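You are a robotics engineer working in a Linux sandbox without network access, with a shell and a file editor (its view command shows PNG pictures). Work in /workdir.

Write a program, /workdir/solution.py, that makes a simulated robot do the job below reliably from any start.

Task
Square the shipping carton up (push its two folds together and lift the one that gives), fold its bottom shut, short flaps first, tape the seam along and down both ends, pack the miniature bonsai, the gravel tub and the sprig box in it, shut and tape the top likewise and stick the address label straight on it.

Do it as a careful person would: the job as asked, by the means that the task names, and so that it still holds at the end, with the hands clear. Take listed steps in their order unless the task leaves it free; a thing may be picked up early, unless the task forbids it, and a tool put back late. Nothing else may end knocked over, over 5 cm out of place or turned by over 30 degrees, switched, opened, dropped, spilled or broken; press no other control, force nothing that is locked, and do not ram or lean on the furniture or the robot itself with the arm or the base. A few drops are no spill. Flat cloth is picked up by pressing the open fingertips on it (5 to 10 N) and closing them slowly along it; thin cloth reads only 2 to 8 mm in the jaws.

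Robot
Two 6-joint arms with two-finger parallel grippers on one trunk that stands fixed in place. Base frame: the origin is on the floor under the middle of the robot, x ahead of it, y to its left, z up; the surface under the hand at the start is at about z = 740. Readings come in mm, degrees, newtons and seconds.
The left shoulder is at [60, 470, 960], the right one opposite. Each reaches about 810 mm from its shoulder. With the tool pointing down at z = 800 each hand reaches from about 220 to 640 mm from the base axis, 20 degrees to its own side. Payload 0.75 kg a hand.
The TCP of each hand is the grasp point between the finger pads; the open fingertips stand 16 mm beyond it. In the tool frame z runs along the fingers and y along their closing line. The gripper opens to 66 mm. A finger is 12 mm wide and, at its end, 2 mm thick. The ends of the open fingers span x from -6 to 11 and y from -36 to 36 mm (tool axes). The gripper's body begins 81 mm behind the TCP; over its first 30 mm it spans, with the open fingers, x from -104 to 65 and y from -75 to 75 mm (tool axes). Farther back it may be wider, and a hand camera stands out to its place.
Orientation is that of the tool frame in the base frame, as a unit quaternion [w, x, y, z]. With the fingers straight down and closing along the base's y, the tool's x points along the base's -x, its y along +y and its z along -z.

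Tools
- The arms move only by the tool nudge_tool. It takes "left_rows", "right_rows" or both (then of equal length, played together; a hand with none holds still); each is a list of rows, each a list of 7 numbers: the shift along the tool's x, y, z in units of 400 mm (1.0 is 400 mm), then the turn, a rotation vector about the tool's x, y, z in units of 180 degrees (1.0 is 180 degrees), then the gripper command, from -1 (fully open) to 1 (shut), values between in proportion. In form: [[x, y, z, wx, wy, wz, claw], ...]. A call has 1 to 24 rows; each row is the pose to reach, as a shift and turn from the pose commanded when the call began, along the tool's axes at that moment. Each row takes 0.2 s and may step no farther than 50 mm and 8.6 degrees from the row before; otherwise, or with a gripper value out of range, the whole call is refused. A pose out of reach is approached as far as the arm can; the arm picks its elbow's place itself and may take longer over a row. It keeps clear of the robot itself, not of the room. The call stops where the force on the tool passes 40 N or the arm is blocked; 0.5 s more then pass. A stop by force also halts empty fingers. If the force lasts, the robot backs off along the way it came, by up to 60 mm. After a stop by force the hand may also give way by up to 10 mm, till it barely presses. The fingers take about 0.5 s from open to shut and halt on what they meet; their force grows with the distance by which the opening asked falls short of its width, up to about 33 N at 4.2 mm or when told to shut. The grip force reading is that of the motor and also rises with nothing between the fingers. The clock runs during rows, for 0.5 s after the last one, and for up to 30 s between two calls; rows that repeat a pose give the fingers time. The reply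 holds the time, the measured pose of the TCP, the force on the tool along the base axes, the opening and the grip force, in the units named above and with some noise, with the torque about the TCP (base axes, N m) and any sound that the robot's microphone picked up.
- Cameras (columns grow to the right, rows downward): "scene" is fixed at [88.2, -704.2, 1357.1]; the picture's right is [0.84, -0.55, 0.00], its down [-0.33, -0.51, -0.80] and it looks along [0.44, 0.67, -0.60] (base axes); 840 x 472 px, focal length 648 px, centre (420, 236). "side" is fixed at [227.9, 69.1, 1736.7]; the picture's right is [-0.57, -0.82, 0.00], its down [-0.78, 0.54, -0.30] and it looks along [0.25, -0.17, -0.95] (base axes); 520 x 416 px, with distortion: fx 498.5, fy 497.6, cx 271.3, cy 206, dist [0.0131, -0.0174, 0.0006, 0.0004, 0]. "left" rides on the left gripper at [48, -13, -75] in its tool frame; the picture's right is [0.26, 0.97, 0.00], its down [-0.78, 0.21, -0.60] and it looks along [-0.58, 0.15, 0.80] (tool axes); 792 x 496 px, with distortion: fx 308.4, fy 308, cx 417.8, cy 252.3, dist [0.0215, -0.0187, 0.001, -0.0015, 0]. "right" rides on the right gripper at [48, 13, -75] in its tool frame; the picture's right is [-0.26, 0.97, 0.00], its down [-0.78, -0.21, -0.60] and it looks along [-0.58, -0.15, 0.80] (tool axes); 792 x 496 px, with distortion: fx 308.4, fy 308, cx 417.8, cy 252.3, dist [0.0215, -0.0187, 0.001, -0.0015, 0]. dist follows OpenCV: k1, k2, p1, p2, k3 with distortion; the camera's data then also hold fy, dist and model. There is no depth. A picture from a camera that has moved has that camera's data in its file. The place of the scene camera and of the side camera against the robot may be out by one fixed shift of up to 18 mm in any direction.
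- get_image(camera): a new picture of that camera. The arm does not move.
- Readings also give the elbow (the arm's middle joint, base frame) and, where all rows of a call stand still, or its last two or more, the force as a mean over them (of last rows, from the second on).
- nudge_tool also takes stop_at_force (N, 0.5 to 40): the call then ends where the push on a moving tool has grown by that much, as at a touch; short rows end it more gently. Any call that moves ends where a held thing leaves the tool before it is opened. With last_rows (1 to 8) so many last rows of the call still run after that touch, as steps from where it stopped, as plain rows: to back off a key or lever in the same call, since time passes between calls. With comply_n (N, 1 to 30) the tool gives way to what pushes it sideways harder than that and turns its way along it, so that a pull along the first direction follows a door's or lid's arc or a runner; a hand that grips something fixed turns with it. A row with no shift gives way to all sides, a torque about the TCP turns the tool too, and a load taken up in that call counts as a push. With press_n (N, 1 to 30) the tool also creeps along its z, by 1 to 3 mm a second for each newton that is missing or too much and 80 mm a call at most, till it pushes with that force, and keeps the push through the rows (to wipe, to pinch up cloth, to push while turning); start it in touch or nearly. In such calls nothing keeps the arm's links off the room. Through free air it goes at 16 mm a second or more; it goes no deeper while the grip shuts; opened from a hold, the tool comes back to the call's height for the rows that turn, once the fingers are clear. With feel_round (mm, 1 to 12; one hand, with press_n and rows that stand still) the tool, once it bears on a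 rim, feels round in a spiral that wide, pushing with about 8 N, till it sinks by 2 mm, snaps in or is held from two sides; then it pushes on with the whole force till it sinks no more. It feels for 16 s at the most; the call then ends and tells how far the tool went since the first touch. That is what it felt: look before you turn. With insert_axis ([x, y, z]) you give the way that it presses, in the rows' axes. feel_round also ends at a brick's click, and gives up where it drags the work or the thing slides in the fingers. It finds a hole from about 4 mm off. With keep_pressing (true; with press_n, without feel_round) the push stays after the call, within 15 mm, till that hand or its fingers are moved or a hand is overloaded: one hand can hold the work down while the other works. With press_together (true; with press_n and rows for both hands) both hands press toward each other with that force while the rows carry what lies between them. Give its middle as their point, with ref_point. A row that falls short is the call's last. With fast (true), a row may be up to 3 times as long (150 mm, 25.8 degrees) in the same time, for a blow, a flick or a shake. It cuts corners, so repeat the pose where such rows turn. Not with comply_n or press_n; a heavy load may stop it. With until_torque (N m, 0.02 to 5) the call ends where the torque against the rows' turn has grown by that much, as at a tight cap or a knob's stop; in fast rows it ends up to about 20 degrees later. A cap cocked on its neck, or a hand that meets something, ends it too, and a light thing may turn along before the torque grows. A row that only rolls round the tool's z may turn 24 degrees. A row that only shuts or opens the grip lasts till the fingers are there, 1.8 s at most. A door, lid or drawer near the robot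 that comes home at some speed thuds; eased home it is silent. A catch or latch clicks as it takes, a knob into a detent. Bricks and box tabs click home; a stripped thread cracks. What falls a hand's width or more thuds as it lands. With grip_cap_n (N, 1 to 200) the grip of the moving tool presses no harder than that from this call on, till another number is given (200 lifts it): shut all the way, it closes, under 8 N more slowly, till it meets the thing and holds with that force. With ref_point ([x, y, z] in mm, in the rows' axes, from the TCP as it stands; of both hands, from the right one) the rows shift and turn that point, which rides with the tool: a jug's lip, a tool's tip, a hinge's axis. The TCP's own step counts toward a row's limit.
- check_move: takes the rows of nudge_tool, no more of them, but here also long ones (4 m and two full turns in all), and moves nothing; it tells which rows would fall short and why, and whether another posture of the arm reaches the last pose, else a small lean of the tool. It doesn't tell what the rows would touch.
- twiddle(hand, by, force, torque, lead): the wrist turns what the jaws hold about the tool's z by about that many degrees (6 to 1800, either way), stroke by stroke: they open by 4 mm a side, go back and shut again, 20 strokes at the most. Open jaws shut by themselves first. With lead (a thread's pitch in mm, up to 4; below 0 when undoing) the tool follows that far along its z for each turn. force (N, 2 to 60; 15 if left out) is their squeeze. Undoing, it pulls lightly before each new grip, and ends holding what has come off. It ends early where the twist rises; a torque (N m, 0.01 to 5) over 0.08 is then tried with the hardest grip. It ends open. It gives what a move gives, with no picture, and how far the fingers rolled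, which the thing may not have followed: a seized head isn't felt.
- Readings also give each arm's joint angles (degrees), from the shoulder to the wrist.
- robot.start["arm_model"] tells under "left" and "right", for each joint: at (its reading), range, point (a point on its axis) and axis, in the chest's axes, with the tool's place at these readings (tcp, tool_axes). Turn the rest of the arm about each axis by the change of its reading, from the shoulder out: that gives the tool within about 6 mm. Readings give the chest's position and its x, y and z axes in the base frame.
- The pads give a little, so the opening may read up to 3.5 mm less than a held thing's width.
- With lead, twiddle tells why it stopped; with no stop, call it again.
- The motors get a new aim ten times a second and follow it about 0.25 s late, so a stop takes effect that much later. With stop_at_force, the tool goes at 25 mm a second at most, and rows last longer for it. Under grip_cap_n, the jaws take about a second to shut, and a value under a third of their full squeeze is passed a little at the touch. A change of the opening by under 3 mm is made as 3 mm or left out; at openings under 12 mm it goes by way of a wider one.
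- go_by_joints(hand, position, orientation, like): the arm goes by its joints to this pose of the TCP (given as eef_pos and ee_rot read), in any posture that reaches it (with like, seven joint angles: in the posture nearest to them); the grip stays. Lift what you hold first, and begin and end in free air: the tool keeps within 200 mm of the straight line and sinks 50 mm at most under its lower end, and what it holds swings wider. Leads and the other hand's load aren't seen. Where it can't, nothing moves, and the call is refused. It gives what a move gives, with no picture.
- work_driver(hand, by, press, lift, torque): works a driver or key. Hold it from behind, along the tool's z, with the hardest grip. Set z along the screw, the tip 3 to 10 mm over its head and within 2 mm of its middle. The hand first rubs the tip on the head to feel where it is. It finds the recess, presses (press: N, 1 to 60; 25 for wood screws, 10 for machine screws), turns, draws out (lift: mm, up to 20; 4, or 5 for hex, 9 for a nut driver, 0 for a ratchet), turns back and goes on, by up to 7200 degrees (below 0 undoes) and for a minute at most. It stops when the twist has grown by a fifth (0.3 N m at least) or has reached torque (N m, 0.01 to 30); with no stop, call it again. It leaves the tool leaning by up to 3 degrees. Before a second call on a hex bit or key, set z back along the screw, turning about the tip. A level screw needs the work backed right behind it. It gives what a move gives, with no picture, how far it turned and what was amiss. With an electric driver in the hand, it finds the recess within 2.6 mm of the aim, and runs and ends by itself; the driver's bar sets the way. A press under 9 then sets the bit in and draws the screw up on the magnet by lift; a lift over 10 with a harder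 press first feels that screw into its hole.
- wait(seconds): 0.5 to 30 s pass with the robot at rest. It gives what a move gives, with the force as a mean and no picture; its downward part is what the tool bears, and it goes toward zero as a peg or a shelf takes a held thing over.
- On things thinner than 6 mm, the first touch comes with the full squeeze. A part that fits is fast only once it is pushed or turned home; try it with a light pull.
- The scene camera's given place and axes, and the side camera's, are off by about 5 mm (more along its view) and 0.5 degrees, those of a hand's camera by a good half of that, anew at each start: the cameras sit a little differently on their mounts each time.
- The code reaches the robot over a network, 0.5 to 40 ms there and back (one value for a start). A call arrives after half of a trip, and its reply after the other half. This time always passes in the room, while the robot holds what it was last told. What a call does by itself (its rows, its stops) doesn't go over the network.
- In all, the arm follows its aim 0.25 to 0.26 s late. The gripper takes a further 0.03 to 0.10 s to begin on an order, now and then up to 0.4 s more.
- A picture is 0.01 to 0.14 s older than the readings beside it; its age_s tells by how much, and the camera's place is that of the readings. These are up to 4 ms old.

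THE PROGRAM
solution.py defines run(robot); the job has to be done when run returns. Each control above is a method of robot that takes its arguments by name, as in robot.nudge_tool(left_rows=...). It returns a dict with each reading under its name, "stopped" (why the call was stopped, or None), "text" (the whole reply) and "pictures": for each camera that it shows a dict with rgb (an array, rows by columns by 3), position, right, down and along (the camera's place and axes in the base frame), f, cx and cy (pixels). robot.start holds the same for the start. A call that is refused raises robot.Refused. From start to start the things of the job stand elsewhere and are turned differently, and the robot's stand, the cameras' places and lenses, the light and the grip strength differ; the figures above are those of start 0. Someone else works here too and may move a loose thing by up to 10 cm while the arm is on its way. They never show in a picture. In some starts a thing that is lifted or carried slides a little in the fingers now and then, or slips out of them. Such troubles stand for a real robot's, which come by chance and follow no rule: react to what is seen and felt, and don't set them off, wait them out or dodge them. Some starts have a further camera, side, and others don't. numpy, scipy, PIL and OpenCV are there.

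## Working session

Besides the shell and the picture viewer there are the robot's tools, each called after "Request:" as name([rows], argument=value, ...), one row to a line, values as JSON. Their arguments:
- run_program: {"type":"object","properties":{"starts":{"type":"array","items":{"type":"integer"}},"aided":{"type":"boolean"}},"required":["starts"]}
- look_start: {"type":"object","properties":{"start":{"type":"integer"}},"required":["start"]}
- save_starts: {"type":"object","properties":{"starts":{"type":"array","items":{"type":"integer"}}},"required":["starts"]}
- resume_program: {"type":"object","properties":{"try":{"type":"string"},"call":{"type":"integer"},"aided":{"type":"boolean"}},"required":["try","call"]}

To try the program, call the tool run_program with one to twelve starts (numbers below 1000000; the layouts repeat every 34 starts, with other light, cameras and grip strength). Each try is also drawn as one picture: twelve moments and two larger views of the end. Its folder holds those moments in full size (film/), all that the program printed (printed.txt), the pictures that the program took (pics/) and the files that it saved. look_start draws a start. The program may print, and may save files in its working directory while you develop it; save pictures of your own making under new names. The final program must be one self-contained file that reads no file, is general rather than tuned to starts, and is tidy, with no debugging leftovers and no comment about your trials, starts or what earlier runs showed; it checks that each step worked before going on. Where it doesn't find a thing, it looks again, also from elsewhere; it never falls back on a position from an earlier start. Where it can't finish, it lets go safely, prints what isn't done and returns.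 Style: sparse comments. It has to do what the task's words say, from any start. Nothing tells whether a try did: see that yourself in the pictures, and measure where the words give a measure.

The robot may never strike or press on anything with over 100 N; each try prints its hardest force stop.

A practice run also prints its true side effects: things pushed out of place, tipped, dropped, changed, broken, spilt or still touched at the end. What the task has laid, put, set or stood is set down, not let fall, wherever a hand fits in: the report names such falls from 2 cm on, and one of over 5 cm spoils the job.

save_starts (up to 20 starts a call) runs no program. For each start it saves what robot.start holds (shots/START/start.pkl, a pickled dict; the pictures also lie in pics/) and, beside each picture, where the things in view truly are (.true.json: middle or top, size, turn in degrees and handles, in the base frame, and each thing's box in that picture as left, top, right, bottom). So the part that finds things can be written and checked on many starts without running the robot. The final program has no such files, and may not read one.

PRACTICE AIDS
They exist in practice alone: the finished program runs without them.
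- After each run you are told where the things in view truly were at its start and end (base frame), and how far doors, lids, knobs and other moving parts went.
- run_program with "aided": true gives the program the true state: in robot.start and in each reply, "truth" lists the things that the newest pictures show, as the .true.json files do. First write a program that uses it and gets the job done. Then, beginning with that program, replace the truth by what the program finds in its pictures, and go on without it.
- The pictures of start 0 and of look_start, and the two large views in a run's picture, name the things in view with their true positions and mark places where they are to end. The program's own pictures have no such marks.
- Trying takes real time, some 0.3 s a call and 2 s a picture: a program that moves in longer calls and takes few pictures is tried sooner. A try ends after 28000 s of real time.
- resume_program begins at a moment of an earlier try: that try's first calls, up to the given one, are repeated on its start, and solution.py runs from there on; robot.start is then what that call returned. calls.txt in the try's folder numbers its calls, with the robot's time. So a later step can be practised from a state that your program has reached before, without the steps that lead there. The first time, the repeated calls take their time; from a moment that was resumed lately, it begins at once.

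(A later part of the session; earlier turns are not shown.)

Request:
run_program(starts=[1,2,3,4,7,8], aided=true)

```text
start 1: the program ran to its end; ended at 1392 s after 1198 calls; force stops 0; side effects: none; picture: runs/091_start1/film.png
truly, at the start (base frame, mm): shipping carton middle [423.0, -92.0, 742.0], turned -95.0 degrees; miniature bonsai middle [360.0, 124.0, 783.0], turned -84.0 degrees; shipping carton inside top [374.0, -88.0, 818.0], turned -95.0 degrees; gravel tub middle [374.0, 203.0, 771.0], turned 100.0 degrees; sprig box middle [256.0, 223.0, 757.0], turned -92.0 degrees; address label middle [505.0, 170.0, 815.0], turned -90.0 degrees; shipping carton left bottom flap middle [337.0, -49.0, 748.0], turned to 0.0 degrees (shut 90.0, open 0.0); shipping carton front bottom flap middle [330.0, -84.0, 742.0], turned to 0.0 degrees (shut 90.0, open 0.0); shipping carton left wall middle [426.0, -57.0, 748.0], turned to 2.0 degrees (shut 90.0, open 0.0); shipping carton back bottom flap middle [316.0, -233.0, 751.0], turned to 0.0 degrees (shut 90.0, open 0.0); shipping carton back wall middle [410.0, -241.0, 751.0], turned to 178.0 degrees (shut 90.0, open 0.0); shipping carton right bottom flap middle [317.0, -268.0, 744.0], turned to -0.0 degrees (shut 90.0, open 0.0); shipping carton left top flap middle [516.0, -65.0, 748.0], turned to 0.0 degrees (shut 90.0, open 0.0); shipping carton front top flap middle [516.0, -100.0, 742.0], turned to 0.0 degrees (shut 90.0, open 0.0); shipping carton right wall middle [407.0, -277.0, 744.0], turned to 2.0 degrees (shut 90.0, open 0.0); shipping carton back top flap middle [503.0, -250.0, 751.0], turned to 0.0 degrees (shut 90.0, open 0.0)
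truly, at the end (base frame, mm): miniature bonsai middle [379.0, -171.0, 786.0], turned 93.0 degrees; gravel tub middle [425.0, -219.0, 778.0], turned -94.0 degrees; sprig box middle [328.0, -116.0, 765.0], turned -48.0 degrees; address label middle [358.0, -175.0, 855.0], turned -138.0 degrees; shipping carton right top flap middle [421.0, -218.0, 849.0], turned to 89.9 degrees (shut 90.0, open 0.0); shipping carton back top flap middle [344.0, -189.0, 853.0], turned to 90.3 degrees (shut 90.0, open 0.0); red tape gun middle [421.0, -512.0, 769.0], turned 7.0 degrees; shipping carton back wall middle [316.0, -215.0, 797.0], turned to 90.7 degrees (shut 90.0, open 0.0); shipping carton right wall middle [447.0, -246.0, 797.0], turned to 89.3 degrees (shut 90.0, open 0.0); shipping carton front top flap middle [401.0, -136.0, 853.0], turned to 90.2 degrees (shut 90.0, open 0.0); shipping carton left top flap middle [324.0, -108.0, 849.0], turned to 89.9 degrees (shut 90.0, open 0.0); shipping carton back bottom flap middle [344.0, -189.0, 742.0], turned to 90.0 degrees (shut 90.0, open 0.0); label feeder middle [531.0, 170.0, 777.0], turned -90.0 degrees; shipping carton front bottom flap middle [401.0, -136.0, 742.0], turned to 90.0 degrees (shut 90.0, open 0.0); shipping carton left wall middle [298.0, -79.0, 797.0], turned to 89.3 degrees (shut 90.0, open 0.0); shipping carton left bottom flap middle [324.0, -108.0, 745.0], turned to 89.7 degrees (shut 90.0, open 0.0)
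truly, parts that move: shipping carton left bottom flap turns from 90 (shut) to 0 (open) degrees: 0 at the start, 0 to 141.1 on the way, 89.7 at the end; shipping carton front bottom flap turns from 90 (shut) to 0 (open) degrees: 0 at the start, -4.9 to 90.3 on the way, 90 at the end; shipping carton left wall turns from 90 (shut) to 0 (open) degrees: 2 at the start, 2 to 135 on the way, 89.3 at the end; shipping carton back bottom flap turns from 90 (shut) to 0 (open) degrees: 0 at the start, -6.1 to 90.3 on the way, 90 at the end; shipping carton back wall turns from 90 (shut) to 0 (open) degrees: 178 at the start, 45 to 178 on the way, 90.7 at the end; shipping carton right bottom flap turns from 90 (shut) to 0 (open) degrees: -0 at the start, -0.1 to 140.6 on the way, 89.7 at the end; shipping carton left top flap turns from 90 (shut) to 0 (open) degrees: 0 at the start, 0 to 140.9 on the way, 89.9 at the end; shipping carton front top flap turns from 90 (shut) to 0 (open) degrees: 0 at the start, -44.6 to 90.3 on the way, 90.2 at the end

start 2: the program ran to its end; ended at 1274 s after 1067 calls; force stops 0; side effects: none; picture: runs/091_start2/film.png
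truly, at the start (base frame, mm): shipping carton middle [450.0, -105.0, 742.0], turned -90.0 degrees; miniature bonsai middle [560.0, 51.0, 783.0], turned 41.0 degrees; shipping carton inside top [400.0, -105.0, 818.0], turned -90.0 degrees; gravel tub middle [445.0, 232.0, 771.0], turned -13.0 degrees; sprig box middle [323.0, 105.0, 757.0], turned -154.0 degrees; address label middle [555.0, 170.0, 815.0], turned -90.0 degrees; shipping carton left bottom flap middle [360.0, -70.0, 748.0], turned to 0.0 degrees (shut 90.0, open 0.0); shipping carton front bottom flap middle [356.0, -105.0, 742.0], turned to 0.0 degrees (shut 90.0, open 0.0); shipping carton left wall middle [450.0, -70.0, 748.0], turned to 2.0 degrees (shut 90.0, open 0.0); shipping carton back bottom flap middle [356.0, -255.0, 751.0], turned to 0.0 degrees (shut 90.0, open 0.0); shipping carton back wall middle [450.0, -255.0, 751.0], turned to 178.0 degrees (shut 90.0, open 0.0); shipping carton right bottom flap middle [360.0, -290.0, 744.0], turned to -0.0 degrees (shut 90.0, open 0.0); shipping carton left top flap middle [540.0, -70.0, 748.0], turned to 0.0 degrees (shut 90.0, open 0.0); shipping carton front top flap middle [544.0, -105.0, 742.0], turned to 0.0 degrees (shut 90.0, open 0.0); shipping carton right wall middle [450.0, -290.0, 744.0], turned to 2.0 degrees (shut 90.0, open 0.0); label feeder middle [581.0, 170.0, 777.0], turned -90.0 degrees
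truly, at the end (base frame, mm): shipping carton middle [457.0, 80.0, 797.0], turned -111.0 degrees; miniature bonsai middle [378.0, 99.0, 786.0], turned -162.0 degrees; gravel tub middle [357.0, 32.0, 778.0], turned 85.0 degrees; sprig box middle [404.0, 166.0, 765.0], turned 69.0 degrees; address label middle [555.0, 170.0, 815.0], turned -90.0 degrees; shipping carton left top flap middle [412.0, 174.0, 850.0], turned to 88.2 degrees (shut 90.0, open 0.0); shipping carton back top flap middle [300.0, 136.0, 889.0], turned to -20.5 degrees (shut 90.0, open 0.0); red tape gun middle [472.0, -506.0, 769.0], turned 10.0 degrees; shipping carton left wall middle [424.0, 210.0, 797.0], turned to 88.5 degrees (shut 90.0, open 0.0); shipping carton back wall middle [312.0, 131.0, 797.0], turned to 91.5 degrees (shut 90.0, open 0.0); shipping carton front top flap middle [429.0, 91.0, 876.0], turned to 52.2 degrees (shut 90.0, open 0.0); shipping carton left bottom flap middle [412.0, 174.0, 745.0], turned to 89.7 degrees (shut 90.0, open 0.0); shipping carton back bottom flap middle [348.0, 117.0, 742.0], turned to 90.0 degrees (shut 90.0, open 0.0); shipping carton right top flap middle [358.0, 37.0, 852.0], turned to 86.1 degrees (shut 90.0, open 0.0); label feeder middle [581.0, 170.0, 777.0], turned -90.0 degrees; shipping carton front bottom flap middle [422.0, 93.0, 742.0], turned to 90.0 degrees (shut 90.0, open 0.0)
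truly, parts that move: shipping carton left bottom flap turns from 90 (shut) to 0 (open) degrees: 0 at the start, 0 to 141.2 on the way, 89.7 at the end; shipping carton front bottom flap turns from 90 (shut) to 0 (open) degrees: 0 at the start, -4.4 to 90.3 on the way, 90 at the end; shipping carton left wall turns from 90 (shut) to 0 (open) degrees: 2 at the start, 2 to 134.7 on the way, 88.5 at the end; shipping carton back bottom flap turns from 90 (shut) to 0 (open) degrees: 0 at the start, -5.9 to 90.3 on the way, 90 at the end; shipping carton back wall turns from 90 (shut) to 0 (open) degrees: 178 at the start, 45.3 to 178 on the way, 91.5 at the end; shipping carton right bottom flap turns from 90 (shut) to 0 (open) degrees: -0 at the start, -0.5 to 141.4 on the way, 89.7 at the end; shipping carton left top flap turns from 90 (shut) to 0 (open) degrees: 0 at the start, 0 to 141 on the way, 88.2 at the end; shipping carton front top flap turns from 90 (shut) to 0 (open) degrees: 0 at the start, -45.1 to 90.3 on the way, 52.2 at the end

start 3: the program ran to its end; ended at 1622 s after 1450 calls; force stops 0; side effects: none; picture: runs/091_start3/film.png
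truly, at the start (base frame, mm): shipping carton middle [404.0, -180.0, 742.0], turned -64.0 degrees; miniature bonsai middle [388.0, 240.0, 783.0], turned -116.0 degrees; shipping carton inside top [359.0, -202.0, 818.0], turned -64.0 degrees; gravel tub middle [504.0, 5.0, 771.0], turned 164.0 degrees; sprig box middle [349.0, 26.0, 757.0], turned -28.0 degrees; address label middle [603.0, 113.0, 815.0], turned -83.0 degrees; shipping carton left bottom flap middle [307.0, -188.0, 748.0], turned to 0.0 degrees (shut 90.0, open 0.0); shipping carton left wall middle [388.0, -149.0, 748.0], turned to 2.0 degrees (shut 90.0, open 0.0); shipping carton front bottom flap middle [319.0, -222.0, 742.0], turned to 0.0 degrees (shut 90.0, open 0.0); shipping carton left top flap middle [469.0, -109.0, 748.0], turned to 0.0 degrees (shut 90.0, open 0.0); shipping carton front top flap middle [488.0, -139.0, 742.0], turned to 0.0 degrees (shut 90.0, open 0.0); label feeder middle [629.0, 116.0, 777.0], turned -83.0 degrees; shipping carton back bottom flap middle [385.0, -356.0, 751.0], turned to 0.0 degrees (shut 90.0, open 0.0); shipping carton back wall middle [469.0, -315.0, 751.0], turned to 178.0 degrees (shut 90.0, open 0.0); shipping carton right bottom flap middle [404.0, -386.0, 744.0], turned to -0.0 degrees (shut 90.0, open 0.0); shipping carton right wall middle [485.0, -347.0, 744.0], turned to 2.0 degrees (shut 90.0, open 0.0)
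truly, at the end (base frame, mm): shipping carton middle [433.0, -120.0, 797.0], turned -51.0 degrees; miniature bonsai middle [382.0, -175.0, 788.0], turned 47.0 degrees; shipping carton inside top [374.0, -169.0, 748.0], turned -51.0 degrees; gravel tub middle [426.0, -232.0, 778.0], turned -5.0 degrees; sprig box middle [335.0, -121.0, 765.0], turned -54.0 degrees; address label middle [355.0, -182.0, 855.0], turned -142.0 degrees; shipping carton right top flap middle [420.0, -226.0, 849.0], turned to 90.0 degrees (shut 90.0, open 0.0); shipping carton back top flap middle [344.0, -194.0, 853.0], turned to 90.3 degrees (shut 90.0, open 0.0); shipping carton right wall middle [444.0, -256.0, 797.0], turned to 89.6 degrees (shut 90.0, open 0.0); shipping carton back wall middle [315.0, -218.0, 797.0], turned to 90.4 degrees (shut 90.0, open 0.0); shipping carton front top flap middle [404.0, -144.0, 853.0], turned to 90.2 degrees (shut 90.0, open 0.0); red tape gun middle [483.0, -581.0, 769.0], turned -11.0 degrees; shipping carton left top flap middle [328.0, -112.0, 849.0], turned to 90.0 degrees (shut 90.0, open 0.0); shipping carton back bottom flap middle [344.0, -194.0, 742.0], turned to 90.0 degrees (shut 90.0, open 0.0); shipping carton front bottom flap middle [404.0, -144.0, 742.0], turned to 90.0 degrees (shut 90.0, open 0.0); shipping carton left wall middle [304.0, -82.0, 797.0], turned to 89.6 degrees (shut 90.0, open 0.0)
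truly, parts that move: shipping carton left bottom flap turns from 90 (shut) to 0 (open) degrees: 0 at the start, 0 to 141.4 on the way, 89.7 at the end; shipping carton left wall turns from 90 (shut) to 0 (open) degrees: 2 at the start, 2 to 135 on the way, 89.6 at the end; shipping carton front bottom flap turns from 90 (shut) to 0 (open) degrees: 0 at the start, -4.8 to 90.3 on the way, 90 at the end; shipping carton left top flap turns from 90 (shut) to 0 (open) degrees: 0 at the start, 0 to 141.2 on the way, 90 at the end; shipping carton front top flap turns from 90 (shut) to 0 (open) degrees: 0 at the start, -45.8 to 90.3 on the way, 90.2 at the end; shipping carton back bottom flap turns from 90 (shut) to 0 (open) degrees: 0 at the start, -6.9 to 90.3 on the way, 90 at the end; shipping carton back wall turns from 90 (shut) to 0 (open) degrees: 178 at the start, 45 to 178 on the way, 90.4 at the end; shipping carton right bottom flap turns from 90 (shut) to 0 (open) degrees: -0 at the start, -0.1 to 141.3 on the way, 89.7 at the end

start 4: the program ran to its end; ended at 1282 s after 1118 calls; force stops 0; side effects: none; picture: runs/091_start4/film.png
truly, at the start (base frame, mm): shipping carton middle [409.0, -143.0, 742.0], turned -81.0 degrees; miniature bonsai middle [468.0, 251.0, 783.0], turned 105.0 degrees; shipping carton inside top [360.0, -150.0, 818.0], turned -81.0 degrees; gravel tub middle [618.0, 220.0, 771.0], turned 66.0 degrees; sprig box middle [481.0, 154.0, 757.0], turned -13.0 degrees; address label middle [660.0, 109.0, 815.0], turned -91.0 degrees; shipping carton left bottom flap middle [315.0, -121.0, 748.0], turned to 0.0 degrees (shut 90.0, open 0.0); shipping carton left wall middle [404.0, -108.0, 748.0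], turned to 2.0 degrees (shut 90.0, open 0.0); shipping carton front bottom flap middle [316.0, -157.0, 742.0], turned to 0.0 degrees (shut 90.0, open 0.0); shipping carton left top flap middle [493.0, -94.0, 748.0], turned to 0.0 degrees (shut 90.0, open 0.0); shipping carton front top flap middle [502.0, -129.0, 742.0], turned to 0.0 degrees (shut 90.0, open 0.0); shipping carton back bottom flap middle [339.0, -305.0, 751.0], turned to 0.0 degrees (shut 90.0, open 0.0); shipping carton back wall middle [432.0, -291.0, 751.0], turned to 178.0 degrees (shut 90.0, open 0.0); shipping carton right bottom flap middle [348.0, -339.0, 744.0], turned to -0.0 degrees (shut 90.0, open 0.0); shipping carton right wall middle [437.0, -326.0, 744.0], turned to 2.0 degrees (shut 90.0, open 0.0); shipping carton back top flap middle [524.0, -277.0, 751.0], turned to 0.0 degrees (shut 90.0, open 0.0)
truly, at the end (base frame, mm): shipping carton middle [460.0, -91.0, 797.0], turned -42.0 degrees; miniature bonsai middle [417.0, -155.0, 788.0], turned -90.0 degrees; shipping carton inside top [409.0, -148.0, 748.0], turned -42.0 degrees; gravel tub middle [467.0, -201.0, 778.0], turned 159.0 degrees; sprig box middle [364.0, -109.0, 765.0], turned -41.0 degrees; address label middle [398.0, -167.0, 855.0], turned -133.0 degrees; shipping carton back top flap middle [383.0, -177.0, 853.0], turned to 90.3 degrees (shut 90.0, open 0.0); shipping carton right top flap middle [464.0, -197.0, 849.0], turned to 90.0 degrees (shut 90.0, open 0.0); shipping carton back wall middle [358.0, -206.0, 797.0], turned to 90.2 degrees (shut 90.0, open 0.0); shipping carton right wall middle [492.0, -223.0, 797.0], turned to 89.8 degrees (shut 90.0, open 0.0); red tape gun middle [523.0, -498.0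, 769.0], turned 1.0 degrees; shipping carton front top flap middle [435.0, -119.0, 853.0], turned to 90.2 degrees (shut 90.0, open 0.0); shipping carton left top flap middle [354.0, -99.0, 849.0], turned to 90.0 degrees (shut 90.0, open 0.0); shipping carton back bottom flap middle [383.0, -177.0, 742.0], turned to 90.0 degrees (shut 90.0, open 0.0); shipping carton left wall middle [325.0, -74.0, 797.0], turned to 89.8 degrees (shut 90.0, open 0.0); shipping carton front bottom flap middle [435.0, -119.0, 742.0], turned to 90.0 degrees (shut 90.0, open 0.0)
truly, parts that move: shipping carton left bottom flap turns from 90 (shut) to 0 (open) degrees: 0 at the start, 0 to 141.4 on the way, 89.7 at the end; shipping carton left wall turns from 90 (shut) to 0 (open) degrees: 2 at the start, 2 to 135 on the way, 89.8 at the end; shipping carton front bottom flap turns from 90 (shut) to 0 (open) degrees: 0 at the start, -4.6 to 90.3 on the way, 90 at the end; shipping carton left top flap turns from 90 (shut) to 0 (open) degrees: 0 at the start, 0 to 141.6 on the way, 90 at the end; shipping carton front top flap turns from 90 (shut) to 0 (open) degrees: 0 at the start, -45.1 to 90.3 on the way, 90.2 at the end; shipping carton back bottom flap turns from 90 (shut) to 0 (open) degrees: 0 at the start, -5.6 to 90.3 on the way, 90 at the end; shipping carton back wall turns from 90 (shut) to 0 (open) degrees: 178 at the start, 45 to 178 on the way, 90.2 at the end; shipping carton right bottom flap turns from 90 (shut) to 0 (open) degrees: -0 at the start, -8.7 to 140.8 on the way, 89.7 at the end

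start 7: the program ran to its end; ended at 1138 s after 912 calls; force stops 0; side effects: none; picture: runs/091_start7/film.png
truly, at the start (base frame, mm): shipping carton middle [450.0, -55.0, 742.0], turned -90.0 degrees; miniature bonsai middle [456.0, 315.0, 783.0], turned -162.0 degrees; shipping carton inside top [400.0, -55.0, 818.0], turned -90.0 degrees; gravel tub middle [312.0, 283.0, 771.0], turned 174.0 degrees; sprig box middle [315.0, 152.0, 757.0], turned -12.0 degrees; address label middle [555.0, 220.0, 815.0], turned -90.0 degrees; shipping carton front bottom flap middle [356.0, -55.0, 742.0], turned to 0.0 degrees (shut 90.0, open 0.0); shipping carton left bottom flap middle [360.0, -20.0, 748.0], turned to 0.0 degrees (shut 90.0, open 0.0); shipping carton back bottom flap middle [356.0, -205.0, 751.0], turned to 0.0 degrees (shut 90.0, open 0.0); shipping carton left wall middle [450.0, -20.0, 748.0], turned to 2.0 degrees (shut 90.0, open 0.0); shipping carton back wall middle [450.0, -205.0, 751.0], turned to 178.0 degrees (shut 90.0, open 0.0); label feeder middle [581.0, 220.0, 777.0], turned -90.0 degrees; shipping carton left top flap middle [540.0, -20.0, 748.0], turned to 0.0 degrees (shut 90.0, open 0.0); shipping carton front top flap middle [544.0, -55.0, 742.0], turned to 0.0 degrees (shut 90.0, open 0.0); shipping carton back top flap middle [544.0, -205.0, 751.0], turned to 0.0 degrees (shut 90.0, open 0.0); red tape gun middle [464.0, -456.0, 769.0], turned 10.0 degrees
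truly, at the end (base frame, mm): shipping carton middle [431.0, 29.0, 797.0], turned -106.0 degrees; miniature bonsai middle [353.0, 40.0, 786.0], turned -65.0 degrees; shipping carton inside top [357.0, 50.0, 748.0], turned -106.0 degrees; gravel tub middle [332.0, -24.0, 778.0], turned -68.0 degrees; sprig box middle [368.0, 111.0, 765.0], turned -103.0 degrees; address label middle [555.0, 220.0, 815.0], turned -90.0 degrees; red tape gun middle [473.0, -455.0, 769.0], turned 10.0 degrees; shipping carton left top flap middle [378.0, 120.0, 851.0], turned to 87.7 degrees (shut 90.0, open 0.0); shipping carton left wall middle [388.0, 157.0, 797.0], turned to 89.2 degrees (shut 90.0, open 0.0); shipping carton back top flap middle [269.0, 74.0, 888.0], turned to -22.1 degrees (shut 90.0, open 0.0); label feeder middle [581.0, 220.0, 777.0], turned -90.0 degrees; shipping carton left bottom flap middle [378.0, 120.0, 745.0], turned to 89.7 degrees (shut 90.0, open 0.0); shipping carton front top flap middle [402.0, 37.0, 877.0], turned to 51.9 degrees (shut 90.0, open 0.0); shipping carton back wall middle [283.0, 70.0, 797.0], turned to 90.8 degrees (shut 90.0, open 0.0); shipping carton right wall middle [325.0, -58.0, 797.0], turned to 89.2 degrees (shut 90.0, open 0.0); shipping carton right top flap middle [336.0, -21.0, 851.0], turned to 86.5 degrees (shut 90.0, open 0.0)
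truly, parts that move: shipping carton front bottom flap turns from 90 (shut) to 0 (open) degrees: 0 at the start, -3.5 to 90.3 on the way, 90 at the end; shipping carton left bottom flap turns from 90 (shut) to 0 (open) degrees: 0 at the start, 0 to 141 on the way, 89.7 at the end; shipping carton back bottom flap turns from 90 (shut) to 0 (open) degrees: 0 at the start, -5.3 to 90.3 on the way, 90 at the end; shipping carton left wall turns from 90 (shut) to 0 (open) degrees: 2 at the start, 2 to 135 on the way, 89.2 at the end; shipping carton back wall turns from 90 (shut) to 0 (open) degrees: 178 at the start, 45 to 178 on the way, 90.8 at the end; shipping carton left top flap turns from 90 (shut) to 0 (open) degrees: 0 at the start, 0 to 140.9 on the way, 87.7 at the end; shipping carton front top flap turns from 90 (shut) to 0 (open) degrees: 0 at the start, -45.9 to 90.3 on the way, 51.9 at the end; shipping carton back top flap turns from 90 (shut) to 0 (open) degrees: 0 at the start, -44.9 to 2.5 on the way, -22.1 at the end

start 8: the program ran to its end; ended at 455 s after 411 calls; force stops 0; side effects: none; picture: runs/091_start8/film.png
truly, at the start (base frame, mm): shipping carton middle [420.0, -168.0, 742.0], turned -91.0 degrees; miniature bonsai middle [497.0, 26.0, 783.0], turned -38.0 degrees; shipping carton inside top [371.0, -167.0, 818.0], turned -91.0 degrees; gravel tub middle [311.0, -4.0, 771.0], turned -116.0 degrees; sprig box middle [422.0, 232.0, 757.0], turned 98.0 degrees; address label middle [531.0, 196.0, 815.0], turned -62.0 degrees; shipping carton back wall middle [419.0, -317.0, 751.0], turned to 178.0 degrees (shut 90.0, open 0.0); shipping carton left wall middle [421.0, -132.0, 748.0], turned to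 2.0 degrees (shut 90.0, open 0.0); shipping carton front bottom flap middle [327.0, -166.0, 742.0], turned to 0.0 degrees (shut 90.0, open 0.0); shipping carton back bottom flap middle [325.0, -316.0, 751.0], turned to 0.0 degrees (shut 90.0, open 0.0); shipping carton left bottom flap middle [331.0, -131.0, 748.0], turned to 0.0 degrees (shut 90.0, open 0.0); shipping carton front top flap middle [514.0, -169.0, 742.0], turned to 0.0 degrees (shut 90.0, open 0.0); shipping carton back top flap middle [512.0, -319.0, 751.0], turned to 0.0 degrees (shut 90.0, open 0.0); shipping carton left top flap middle [511.0, -134.0, 748.0], turned to 0.0 degrees (shut 90.0, open 0.0); medium roof middle [660.0, 835.0, 749.0], turned -90.0 degrees
truly, at the end (base frame, mm): shipping carton middle [420.0, -168.0, 742.0], turned -91.0 degrees; miniature bonsai middle [497.0, 26.0, 783.0], turned -38.0 degrees; shipping carton inside top [371.0, -167.0, 818.0], turned -91.0 degrees; gravel tub middle [311.0, -4.0, 771.0], turned -116.0 degrees; sprig box middle [422.0, 232.0, 757.0], turned 98.0 degrees; address label middle [531.0, 196.0, 815.0], turned -62.0 degrees; shipping carton back bottom flap middle [325.0, -316.0, 751.0], turned to 0.0 degrees (shut 90.0, open 0.0); shipping carton back wall middle [419.0, -317.0, 751.0], turned to 178.0 degrees (shut 90.0, open 0.0); shipping carton back top flap middle [512.0, -319.0, 751.0], turned to 0.0 degrees (shut 90.0, open 0.0); shipping carton front bottom flap middle [327.0, -166.0, 742.0], turned to 0.0 degrees (shut 90.0, open 0.0); label feeder middle [554.0, 208.0, 777.0], turned -62.0 degrees; shipping carton left bottom flap middle [331.0, -131.0, 748.0], turned to 0.0 degrees (shut 90.0, open 0.0); shipping carton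 left wall middle [421.0, -132.0, 748.0], turned to 2.0 degrees (shut 90.0, open 0.0); red tape gun middle [607.0, -568.0, 769.0], turned 10.0 degrees; shipping carton front top flap middle [514.0, -169.0, 742.0], turned to 0.0 degrees (shut 90.0, open 0.0); shipping carton left top flap middle [511.0, -134.0, 748.0], turned to 0.0 degrees (shut 90.0, open 0.0)
truly, parts that move: shipping carton back wall turns from 90 (shut) to 0 (open) degrees: 178 at the start, 178 to 178 on the way, 178 at the end; shipping carton left wall turns from 90 (shut) to 0 (open) degrees: 2 at the start, 2 to 2 on the way, 2 at the end; shipping carton front bottom flap turns from 90 (shut) to 0 (open) degrees: 0 at the start, 0 to 0 on the way, 0 at the end; shipping carton back bottom flap turns from 90 (shut) to 0 (open) degrees: 0 at the start, 0 to 0 on the way, 0 at the end; shipping carton left bottom flap turns from 90 (shut) to 0 (open) degrees: 0 at the start, 0 to 0 on the way, 0 at the end; shipping carton front top flap turns from 90 (shut) to 0 (open) degrees: 0 at the start, 0 to 0 on the way, 0 at the end; shipping carton back top flap turns from 90 (shut) to 0 (open) degrees: 0 at the start, 0 to 0 on the way, 0 at the end; shipping carton left top flap turns from 90 (shut) to 0 (open) degrees: 0 at the start, 0 to 0 on the way, 0 at the end
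```

```bash
cd /workdir; ./out 091 'Trouble|^[a-z_]+:[0-9]|review|Not done|packed, t|label |hanging|not found|gun back' 190 | grep -v '^==' | head -120
```

```text
# runs/091_start1
57 not found label 280,505,-90 51 277,511,-90 77 4.2,0.6,0.7 |T 505,170,815 y-90 t0
591 gun back 3.2,0.5,-0.3 |T 412,-512,769 y8 t0
Trouble in the step "tape the top": stopped in row 6 (right hand): the held thing left the tool; the commanded pose is now the measured one
tape:1294 take_gun:1058 move:214 play:208
944 review <374,-164,-49.5 s90.6B 87,90,52,53> 98 |T 374,-166 y-50 t90 kt52 ft53 lt88 lw89 rt88
1133 gun back 8.6,0.2,-0.4 |T 421,-512,769 y7 t0
1161 hanging 215 247
1195 label -0.6 -19 -0.1 100 |uvz -0.8,-18.8,58 y0 t0
The carton is packed, taped and labelled.
# runs/091_start2
57 not found label 365,510,-95 57 373,511,-90 34 2.7,0.9,1.4 |T 555,170,815 y-90 t0
521 gun back 8.6,-0.5,-0.1 |T 473,-506,769 y10 t0
Trouble in the step "fold the top flaps": the carton does not stay in one place
fold_flaps:1292 crease:894 pinch_flap:877 approach:713
843 review <360,102,-100.1 s91.3B 84,85,90,39> 100 |T 355,100 y-100 t90 kt-20 ft39 lt88 lw89 rt84
Trouble in the step "tape the top": stopped in row 2 (left hand): the held thing left the tool; the commanded pose is now the measured one
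tape:1294 hold_shut:919 play:208
875 review <358,108,-98.4 s91.4B 83,86,91,42> 97 |T 352,106 y-98 t90 kt-20 ft42 lt88 lw88 rt85
Trouble in the step "tape the top": the right hand cannot reach [ 311. -182. 1013.]
tape:1294 lay_tape:1128 travel:277
930 gun back -1.8,0.2,0.3 |T 472,-506,769 y10 t0
937 review <367,108,-102.3 s91.3B 88,91,91,52> 99 |T 362,107 y-102 t90 kt-20 ft52 lt88 lw88 rt86
Trouble in the step "tape the top": the right hand cannot reach [ 300. -177. 1013.]
tape:1294 lay_tape:1128 travel:277
993 gun back -0.3,-0.3,-0.2 |T 472,-506,769 y9 t0
1000 review <377,109,-106.5 s91.4B 87,90,91,52> 97 |T 372,107 y-106 t90 kt-20 ft52 lt88 lw88 rt86
Trouble in the step "tape the top": the right hand cannot reach [ 291. -172. 1013.]
tape:1294 lay_tape:1128 travel:277
1049 gun back -0.1,-0.6,0.2 |T 472,-506,769 y10 t0
1056 review <391,107,-110.8 s91.5B 91,89,91,51> 99 |T 384,106 y-111 t90 kt-20 ft52 lt88 lw88 rt86
Trouble in the step "tape the top": the left hand cannot reach [408. 151. 965.]
tape:1294 hold_shut:911 approach:708 go:703 travel:277
Not done: tape the top, put the tape gun back again, stick the label on
# runs/091_start3
55 not found label 275,470,-90 52 261,471,-84 44 1.4,0.7,0.8 |T 603,113,815 y-83 t0
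58 not found label 280,470,-90 48 280,467,-89 100 10,0.6,0.5 |T 603,113,815 y-83 t0
61 not found label 280,470,-90 47 280,467,-89 100 10,0.6,0.5 |T 603,113,815 y-83 t0
64 not found label 325,485,-85 41 325,485,-85 0 10,10,8 |T 603,113,815 y-83 t0
67 not found label 345,490,-90 43 345,490,-89 67 10,1,1.4 |T 603,113,815 y-83 t0
70 not found label 360,480,-85 43 360,480,-85 0 10,10,8 |T 603,113,815 y-83 t0
Trouble in the step "open the carton": the right hand cannot reach [ 510. -347.  832.]
open_tube:1000 push_folds:982 approach:708 go:703 travel:277
215 review <523,-61,-92.8 s6.2L 0,0,0,0> 99 |T kb-1 lw6 rb1
Trouble in the step "tape the bottom": the tape did not take
tape:1294 lay_tape:1131
618 gun back 6.6,-0.8,0.8 |T 476,-579,769 y-12 t0
625 review <373,-166,-51.5 s87.5 90,90,88,87> 95 |T 372,-168 y-52 t90 kb90 fb90 ft1 lb90 lw88 rb90
820 gun back 3,0,0.5 |T 479,-579,769 y-11 t0
Trouble in the step "fold the top flaps": the carton does not stay in one place
fold_flaps:1292 crease:894 pinch_flap:877 approach:713
1157 review <351,57,-100.5 s91.7B 84,82,-21,38> 95 |T 352,54 y-101 t90 kt-21 ft38 lt88 lw88 rt84
1388 gun back 3.4,-2.5,0.1 |T 483,-581,769 y-11 t0
1413 hanging 199 224
1447 label 0.6 -23 -0.8 100 |uvz -1.9,-23,58 y-1 t0
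The carton is packed, taped and labelled.
# runs/091_start4
583 gun back 8,-3.1,2.3 |T 516,-495,769 y-1 t0
1037 gun back 7.3,-3,1.6 |T 523,-498,769 y1 t0
1079 hanging 177 209
1112 label 5.3 -23 -0.8 100 |uvz 4.2,-21,58 y-1 t0
The carton is packed, taped and labelled.
# runs/091_start7
504 gun back 4.2,0.5,0.5 |T 469,-456,769 y10 t0
Trouble in the step "fold the top flaps": a flap was missed
fold_flaps:1292 crease:894 pinch_flap:878 pinch:847
751 review <343,53,-99.2 s90.9B 88,80,91,39> 96 |T 340,47 y-100 t90 kt-22 ft39 lt87 lw89 rt85
Trouble in the step "tape the top": the right hand cannot reach [ 288. -233. 1013.]
tape:1294 lay_tape:1128 travel:277
803 gun back 2.3,-0.7,-0.1 |T 471,-456,769 y10 t0
810 review <349,56,-102.5 s90.9B 92,87,92,51> 96 |T 346,50 y-103 t90 kt-22 ft52 lt88 lw89 rt86
Trouble in the step "tape the top": the right hand cannot reach [ 283. -230. 1013.]
tape:1294 lay_tape:1128 travel:277
862 gun back 2,1.5,0.5 |T 473,-455,769 y10 t0
869 review <359,55,-105.8 s90.8B 91,87,92,52> 95 |T 357,50 y-106 t90 kt-22 ft52 lt88 lw89 rt86
Trouble in the step "tape the top": the left hand cannot reach [372. 101. 965.]
tape:1294 hold_shut:911 approach:708 go:703 travel:277
885 review <359,56,-105.7 s90.8B 92,86,92,51> 95 |T 357,50 y-106 t90 kt-22 ft52 lt88 lw89 rt86
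Trouble in the step "tape the top": the left hand cannot reach [372. 101. 965.]
tape:1294 hold_shut:911 approach:708 go:703 travel:277
901 review <359,55,-105.8 s90.9B 93,84,92,52> 94 |T 357,50 y-106 t90 kt-22 ft52 lt88 lw89 rt86
Trouble in the step "tape the top": the left hand cannot reach [372. 101. 965.]
tape:1294 hold_shut:911 approach:708 go:703 travel:277
Not done: tape the top, put the tape gun back again, stick the label on
# runs/091_start8
59 not found sprig box 448,157,50 0.5 448,157,50 0 3,3,3 |T 422,232,757 y98 t0
62 not found sprig box 508,102,10 0 508,102,10 0 1.1,1.1,1.4 |T 422,232,757 y98 t0
65 not found sprig box 558,312,-90 -5.5 558,312,-90 0 0.6,0.7,0.6 |T 422,232,757 y98 t0
68 not found sprig box 730,520,-20 0 730,520,-20 0 10,10,8 |T 422,232,757 y98 t0
74 not found sprig box 448,156,50 0.3 448,156,50 0 3,3,3 |T 422,232,757 y98 t0
77 not found sprig box 518,106,20 0 518,106,20 0 1.1,1,1.3 |T 422,232,757 y98 t0
80 not found sprig box 563,321,-90 -1.1 563,321,-90 0 0.6,0.7,0.6 |T 422,232,757 y98 t0
83 not found sprig box 615,490,30 0 615,490,30 0 10,10,8 |T 422,232,757 y98 t0
90 not found sprig box 418,141,10 0 418,141,10 0 3,3,3 |T 422,232,757 y98 t0
93 not found sprig box 503,101,10 0 503,101,10 0 1.3,1,1.2 |T 422,232,757 y98 t0
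99 not found sprig box 458,156,60 0.4 458,156,60 0 3,3,3 |T 422,232,757 y98 t0
102 not found sprig box 503,101,10 0 503,101,10 0 1.1,0.9,1.2 |T 422,232,757 y98 t0
105 not found sprig box 558,316,-90 -5.6 558,316,-90 0 0.6,0.6,0.6 |T 422,232,757 y98 t0
108 not found sprig box 675,500,30 0 675,500,30 0 10,10,8 |T 422,232,757 y98 t0
Trouble in the step "make room for the carton": the sprig box does not stay in one place
make_room:778 take:742
124 review <425,-168,-90.7 s2.0L 0,0,0,0> 97 |T 420,-168 y-91 t0 lw2
130 not found sprig box 463,156,70 0.4 463,156,70 0 3,3,3 |T 422,232,757 y98 t0
133 not found sprig box 508,101,20 0 508,101,20 0 1.1,0.9,1.3 |T 422,232,757 y98 t0
136 not found sprig box 563,316,-90 -1.6 563,316,-90 0 0.6,0.6,0.6 |T 422,232,757 y98 t0
139 not found sprig box 750,530,-30 0 750,530,-30 0 10,10,8 |T 422,232,757 y98 t0
145 not found sprig box 448,156,50 0.4 448,156,50 0 3,3,3 |T 422,232,757 y98 t0
148 not found sprig box 513,101,0 0 513,101,0 0 1.1,1,1.3 |T 422,232,757 y98 t0
151 not found sprig box 558,316,-90 -4.5 558,316,-90 0 0.6,0.7,0.6 |T 422,232,757 y98 t0
154 not found sprig box 655,520,80 0 655,520,80 0 10,10,8 |T 422,232,757 y98 t0
160 not found sprig box 463,156,70 0.4 463,156,70 0 3,3,3 |T 422,232,757 y98 t0
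163 not found sprig box 518,106,20 0 518,106,20 0 1.2,0.9,1.2 |T 422,232,757 y98 t0
166 not found sprig box 558,311,-90 -5.6 558,311,-90 0 0.6,0.6,0.6 |T 422,232,757 y98 t0
169 not found sprig box 730,525,-10 0 730,525,-10 0 10,10,8 |T 422,232,757 y98 t0
175 not found sprig box 378,131,20 0 378,131,20 0 3,3,3 |T 422,232,757 y98 t0
178 not found sprig box 508,106,10 0 508,106,10 0 1.1,0.9,1.2 |T 422,232,757 y98 t0
181 not found sprig box 558,316,-90 -6.2 558,316,-90 0 0.6,0.6,0.6 |T 422,232,757 y98 t0
184 not found sprig box 730,525,-10 0 730,525,-10 0 10,10,8 |T 422,232,757 y98 t0
Trouble in the step "make room for the carton": the sprig box does not stay in one place
make_room:778 take:742
```

```bash
cd /workdir && for s in 2 7; do ./out 091_start$s . 150 | sed -n '/== 11/,/review/p' | grep -v -E 'edge|pinch'; done
```

```text
== 11 fold the top flaps #671
676 track 3 <360,101,-100.0 s92.0B 0.5,4,-21,-19.4> 90 0.8 |T 354,100 y-100 t90 kt-20 ft-20 lw88
692 track 3 <360,101,-100.2 s92.1B 29,29,-21,-19.1> 90 0.7 |T 354,100 y-100 t90 kt-20 ft-20 lt28 lw88 rt27
697 track 3 <360,102,-99.9 s92.0B 29,27,-18.9,-18.8> 94 0.6 |T 354,100 y-100 t90 kt-20 ft-20 lt28 lw88 rt27
704 over l:-1.9,-4.1,4.7 r:-0.2,-0.6,-2.9 |T 354,100 y-100 t90 kt-20 ft-20 lt141 lw88 rt109
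710 track 3 <360,101,-100.0 s92.1B 86,93,-18.6,-19> 94 0.9 |T 354,100 y-100 t90 kt-20 ft-20 lt85 rt96
718 track 3 <361,102,-100.0 s91.7B 86,93,-23,-18.6> 92 0.8 |T 354,100 y-100 t90 kt-20 ft-20 lt85 lw88 rt94
730 creased l:-1.2,0.9,-1.1 r:0.2,-0.5,-2.6 |T 355,100 y-100 t90 kt-20 ft71 lt89 lw89 rt92
737 track 3 <361,102,-100.1 s91.3B 86,93,-22,40> 88 0.9 |T 355,100 y-100 t90 kt-20 ft40 lt88 lw89 rt90
742 track 3 <349,101,-106.6 s95.3B 86,85,-21,45> 84 2.8 |T 355,100 y-100 t90 kt-20 ft39 lt88 lw89 rt84
749 track 4 <360,101,-100.2 s91.5B 86,85,-21,39> 95 0.7 |T 355,100 y-100 t90 kt-20 ft39 lt88 lw89 rt84
749 station <375,-165,-50.0 s90.0B 86,85,-21,39> 14.5 5.1,6.4,10,10,10
760 track 3 <362,104,-99.6 s90.9B 86,85,-31,40> 89 4 |T 355,100 y-100 t90 kt-20 ft39 lt88 lw89 rt84
763 track 3 <362,105,-99.7 s90.0B 86,85,-32,40> 80 1.5 |T 355,100 y-100 t90 kt-20 ft39 lt88 lw89 rt84
771 track 4 <360,102,-100.0 s92.5B 86,85,-32,41> 88 0.7 |T 355,100 y-100 t90 kt-20 ft39 lt88 lw89 rt84
781 track 3 <361,103,-99.8 s91.7B 86,85,-36,40> 94 4.1 |T 355,100 y-100 t90 kt-20 ft39 lt88 lw89 rt84
784 track 3 <361,102,-99.9 s91.4B 86,85,-37,40> 96 4 |T 355,100 y-100 t90 kt-20 ft39 lt88 lw89 rt84
791 track 4 <361,101,-100.0 s91.6B 86,85,-37,40> 96 0.6 |T 355,100 y-100 t90 kt-20 ft39 lt88 lw89 rt84
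800 track 3 <362,102,-99.9 s91.5B 86,85,-39,40> 93 4.2 |T 355,100 y-100 t90 kt-20 ft39 lt88 lw89 rt84
803 track 3 <362,99,-99.9 s93.2B 86,85,-40,40> 95 2 |T 355,100 y-100 t90 kt-20 ft39 lt88 lw89 rt84
810 track 4 <361,101,-100.0 s91.4B 86,85,-39,40> 96 0.6 |T 355,100 y-100 t90 kt-20 ft39 lt88 lw89 rt84
819 track 3 <361,101,-99.9 s92.0B 86,85,-42,40> 98 2.5 |T 355,100 y-100 t90 kt-20 ft39 lt88 lw89 rt84
822 track 3 <362,98,-99.5 s92.0B 86,85,-42,40> 98 5.6 |T 355,100 y-100 t90 kt-20 ft39 lt88 lw89 rt84
829 track 4 <361,101,-100.0 s91.6B 86,85,-42,39> 96 0.6 |T 355,100 y-100 t90 kt-20 ft39 lt88 lw89 rt84
Trouble in the step "fold the top flaps": the carton does not stay in one place
843 review <360,102,-100.1 s91.3B 84,85,90,39> 100 |T 355,100 y-100 t90 kt-20 ft39 lt88 lw89 rt84
== 11 fold the top flaps #651
657 track 3 <344,53,-100.3 s90.6B 0.1,0.6,8.5,-22> 93 0.7 |T 342,46 y-101 t90 kt-21 ft-20 lw89
673 track 3 <344,54,-100.2 s89.9B 29,27,9.7,-22> 82 0.8 |T 342,46 y-101 t90 kt-21 ft-21 lt28 lw89 rt26
679 track 3 <343,53,-100.5 s91.3B 29,26,9.3,-22> 90 0.6 |T 342,46 y-101 t90 kt-21 ft-21 lt28 lw89 rt26
687 over l:-3.6,-6.3,1 r:-1.1,1.9,1.2 |T 342,46 y-101 t90 kt-21 lt141 lw89 rt102
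693 track 3 <344,52,-100.0 s90.5B 86,93,12.5,-21> 93 0.7 |T 342,46 y-101 t90 kt-21 ft-21 lt85 rt90
702 track 3 <345,56,-100.6 s90.8B 86,93,12.2,-21> 84 1.6 |T 342,46 y-101 t90 kt-21 ft-21 lt85 lw89 rt89
714 creased l:1.1,-0.4,-1.6 r:-1.2,-0.7,0.3 |T 342,47 y-101 t90 kt-21 ft72 lt89 lw89 rt88
721 track 3 <347,55,-101.0 s90.9B 86,93,12.6,41> 93 1.1 |T 343,46 y-101 t90 kt-21 ft40 lt87 lw89 rt86
726 track 3 <347,55,-100.9 s90.9B 86,83,13.6,56> 81 1.2 |T 343,46 y-101 t90 kt-21 ft39 lt87 lw89 rt85
726 station <375,-165,-50.0 s90.0B 86,83,13.6,56> 17.8 5.1,6.4,10,10,10
730 track 3 <346,54,-100.6 s90.4B 86,82,14.6,41> 87 1.3 |T 343,46 y-101 t90 kt-21 ft39 lt87 lw89 rt85
Trouble in the step "fold the top flaps": a flap was missed
751 review <343,53,-99.2 s90.9B 88,80,91,39> 96 |T 340,47 y-100 t90 kt-22 ft39 lt87 lw89 rt85
```

```bash
cd /workdir && cat tmp/ov.py; ./out 091_start7 . 150 | sed -n '/== 9/,/== 11/p' | grep track; python3 tmp/ov.py 091_start7 657 730 && cp tmp/m.png tmp/m1.png && python3 tmp/ov.py 091_start2 760 && python3 -c "
import cv2,numpy as np
a,b=cv2.imread('tmp/m1.png'),cv2.imread('tmp/m.png'); print(a.shape,b.shape); cv2.imwrite('tmp/m.png',np.vstack([a,b]))"
```

```text
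from v import *
import re
def carton_at(R,k):
    line=next(l for l in R.out if l.startswith(f'{k} track')); m=re.search(r'track (\d+) <(.*?),(.*?),(.*?) s([\d.]+)(\w*) (.*?)>',line); n=int(m[1])
    C=Carton(*map(float,m.groups()[1:5]),'L' in m[6],'B' in m[6]); C.left,C.right,C.front,C.back=map(float,m[7].split(','))
    return C,[j for j in R.pics if j<=k][-n:]
if __name__=='__main__':
    R=Run(sys.argv[1]); ims=[]
    for k in sys.argv[2:]:
        C,ks=carton_at(R,int(k))
        for j in ks:
            v=R.view(j); e=edges(v,C.parts(),4,7.); print(j,v.name,len(e[1]),e[3],end=' | '); ims.append(draw(v,C.parts()))
    mont(ims,3,560)
546 track 3 <385,10,-96.8 s91.0B 7.5,3.5,-0.8,0.9> 89 1.6 |T 382,1.5 y-97 t90 ft1 lw89
564 track 3 <346,55,-100.3 s90.9B 2.7,-0.3,-21,-19.9> 94 1.3 |T 342,47 y-101 t90 kt-21 ft-20 lw89
566 track 4 <346,51,-100.3 s90.8B -0.3,-0.4,-23,-20> 96 0.6 |T 342,47 y-101 t90 kt-21 ft-20 lw89
578 track 3 <346,52,-100.3 s89.9B -0.6,-0.1,-5.8,-20> 91 1.1 |T 342,47 y-101 t90 kt-21 ft-20 lw89
604 track 3 <344,53,-100.3 s90.4B 1.5,0.8,1.9,-22> 94 1.4 |T 342,46 y-101 t90 kt-21 ft-20 lw89
606 track 4 <345,52,-100.5 s90.9B 1.1,0.4,2.9,-21> 91 0.7 |T 342,46 y-101 t90 kt-21 ft-20 lw89
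637 track 3 <345,53,-100.6 s91.1B 1.9,0.1,3.5,-21> 89 0.8 |T 342,46 y-101 t90 kt-21 ft-20 lw89
655 scene 135 137 | 656 left 36 44 | 657 right 35 35 | 728 scene 154 173 | 729 left 42 45 | 730 right 3 3 | 758 scene 38 38 | 759 left 66 68 | 760 right 0 0 | (700, 1680, 3) (350, 1680, 3)
```

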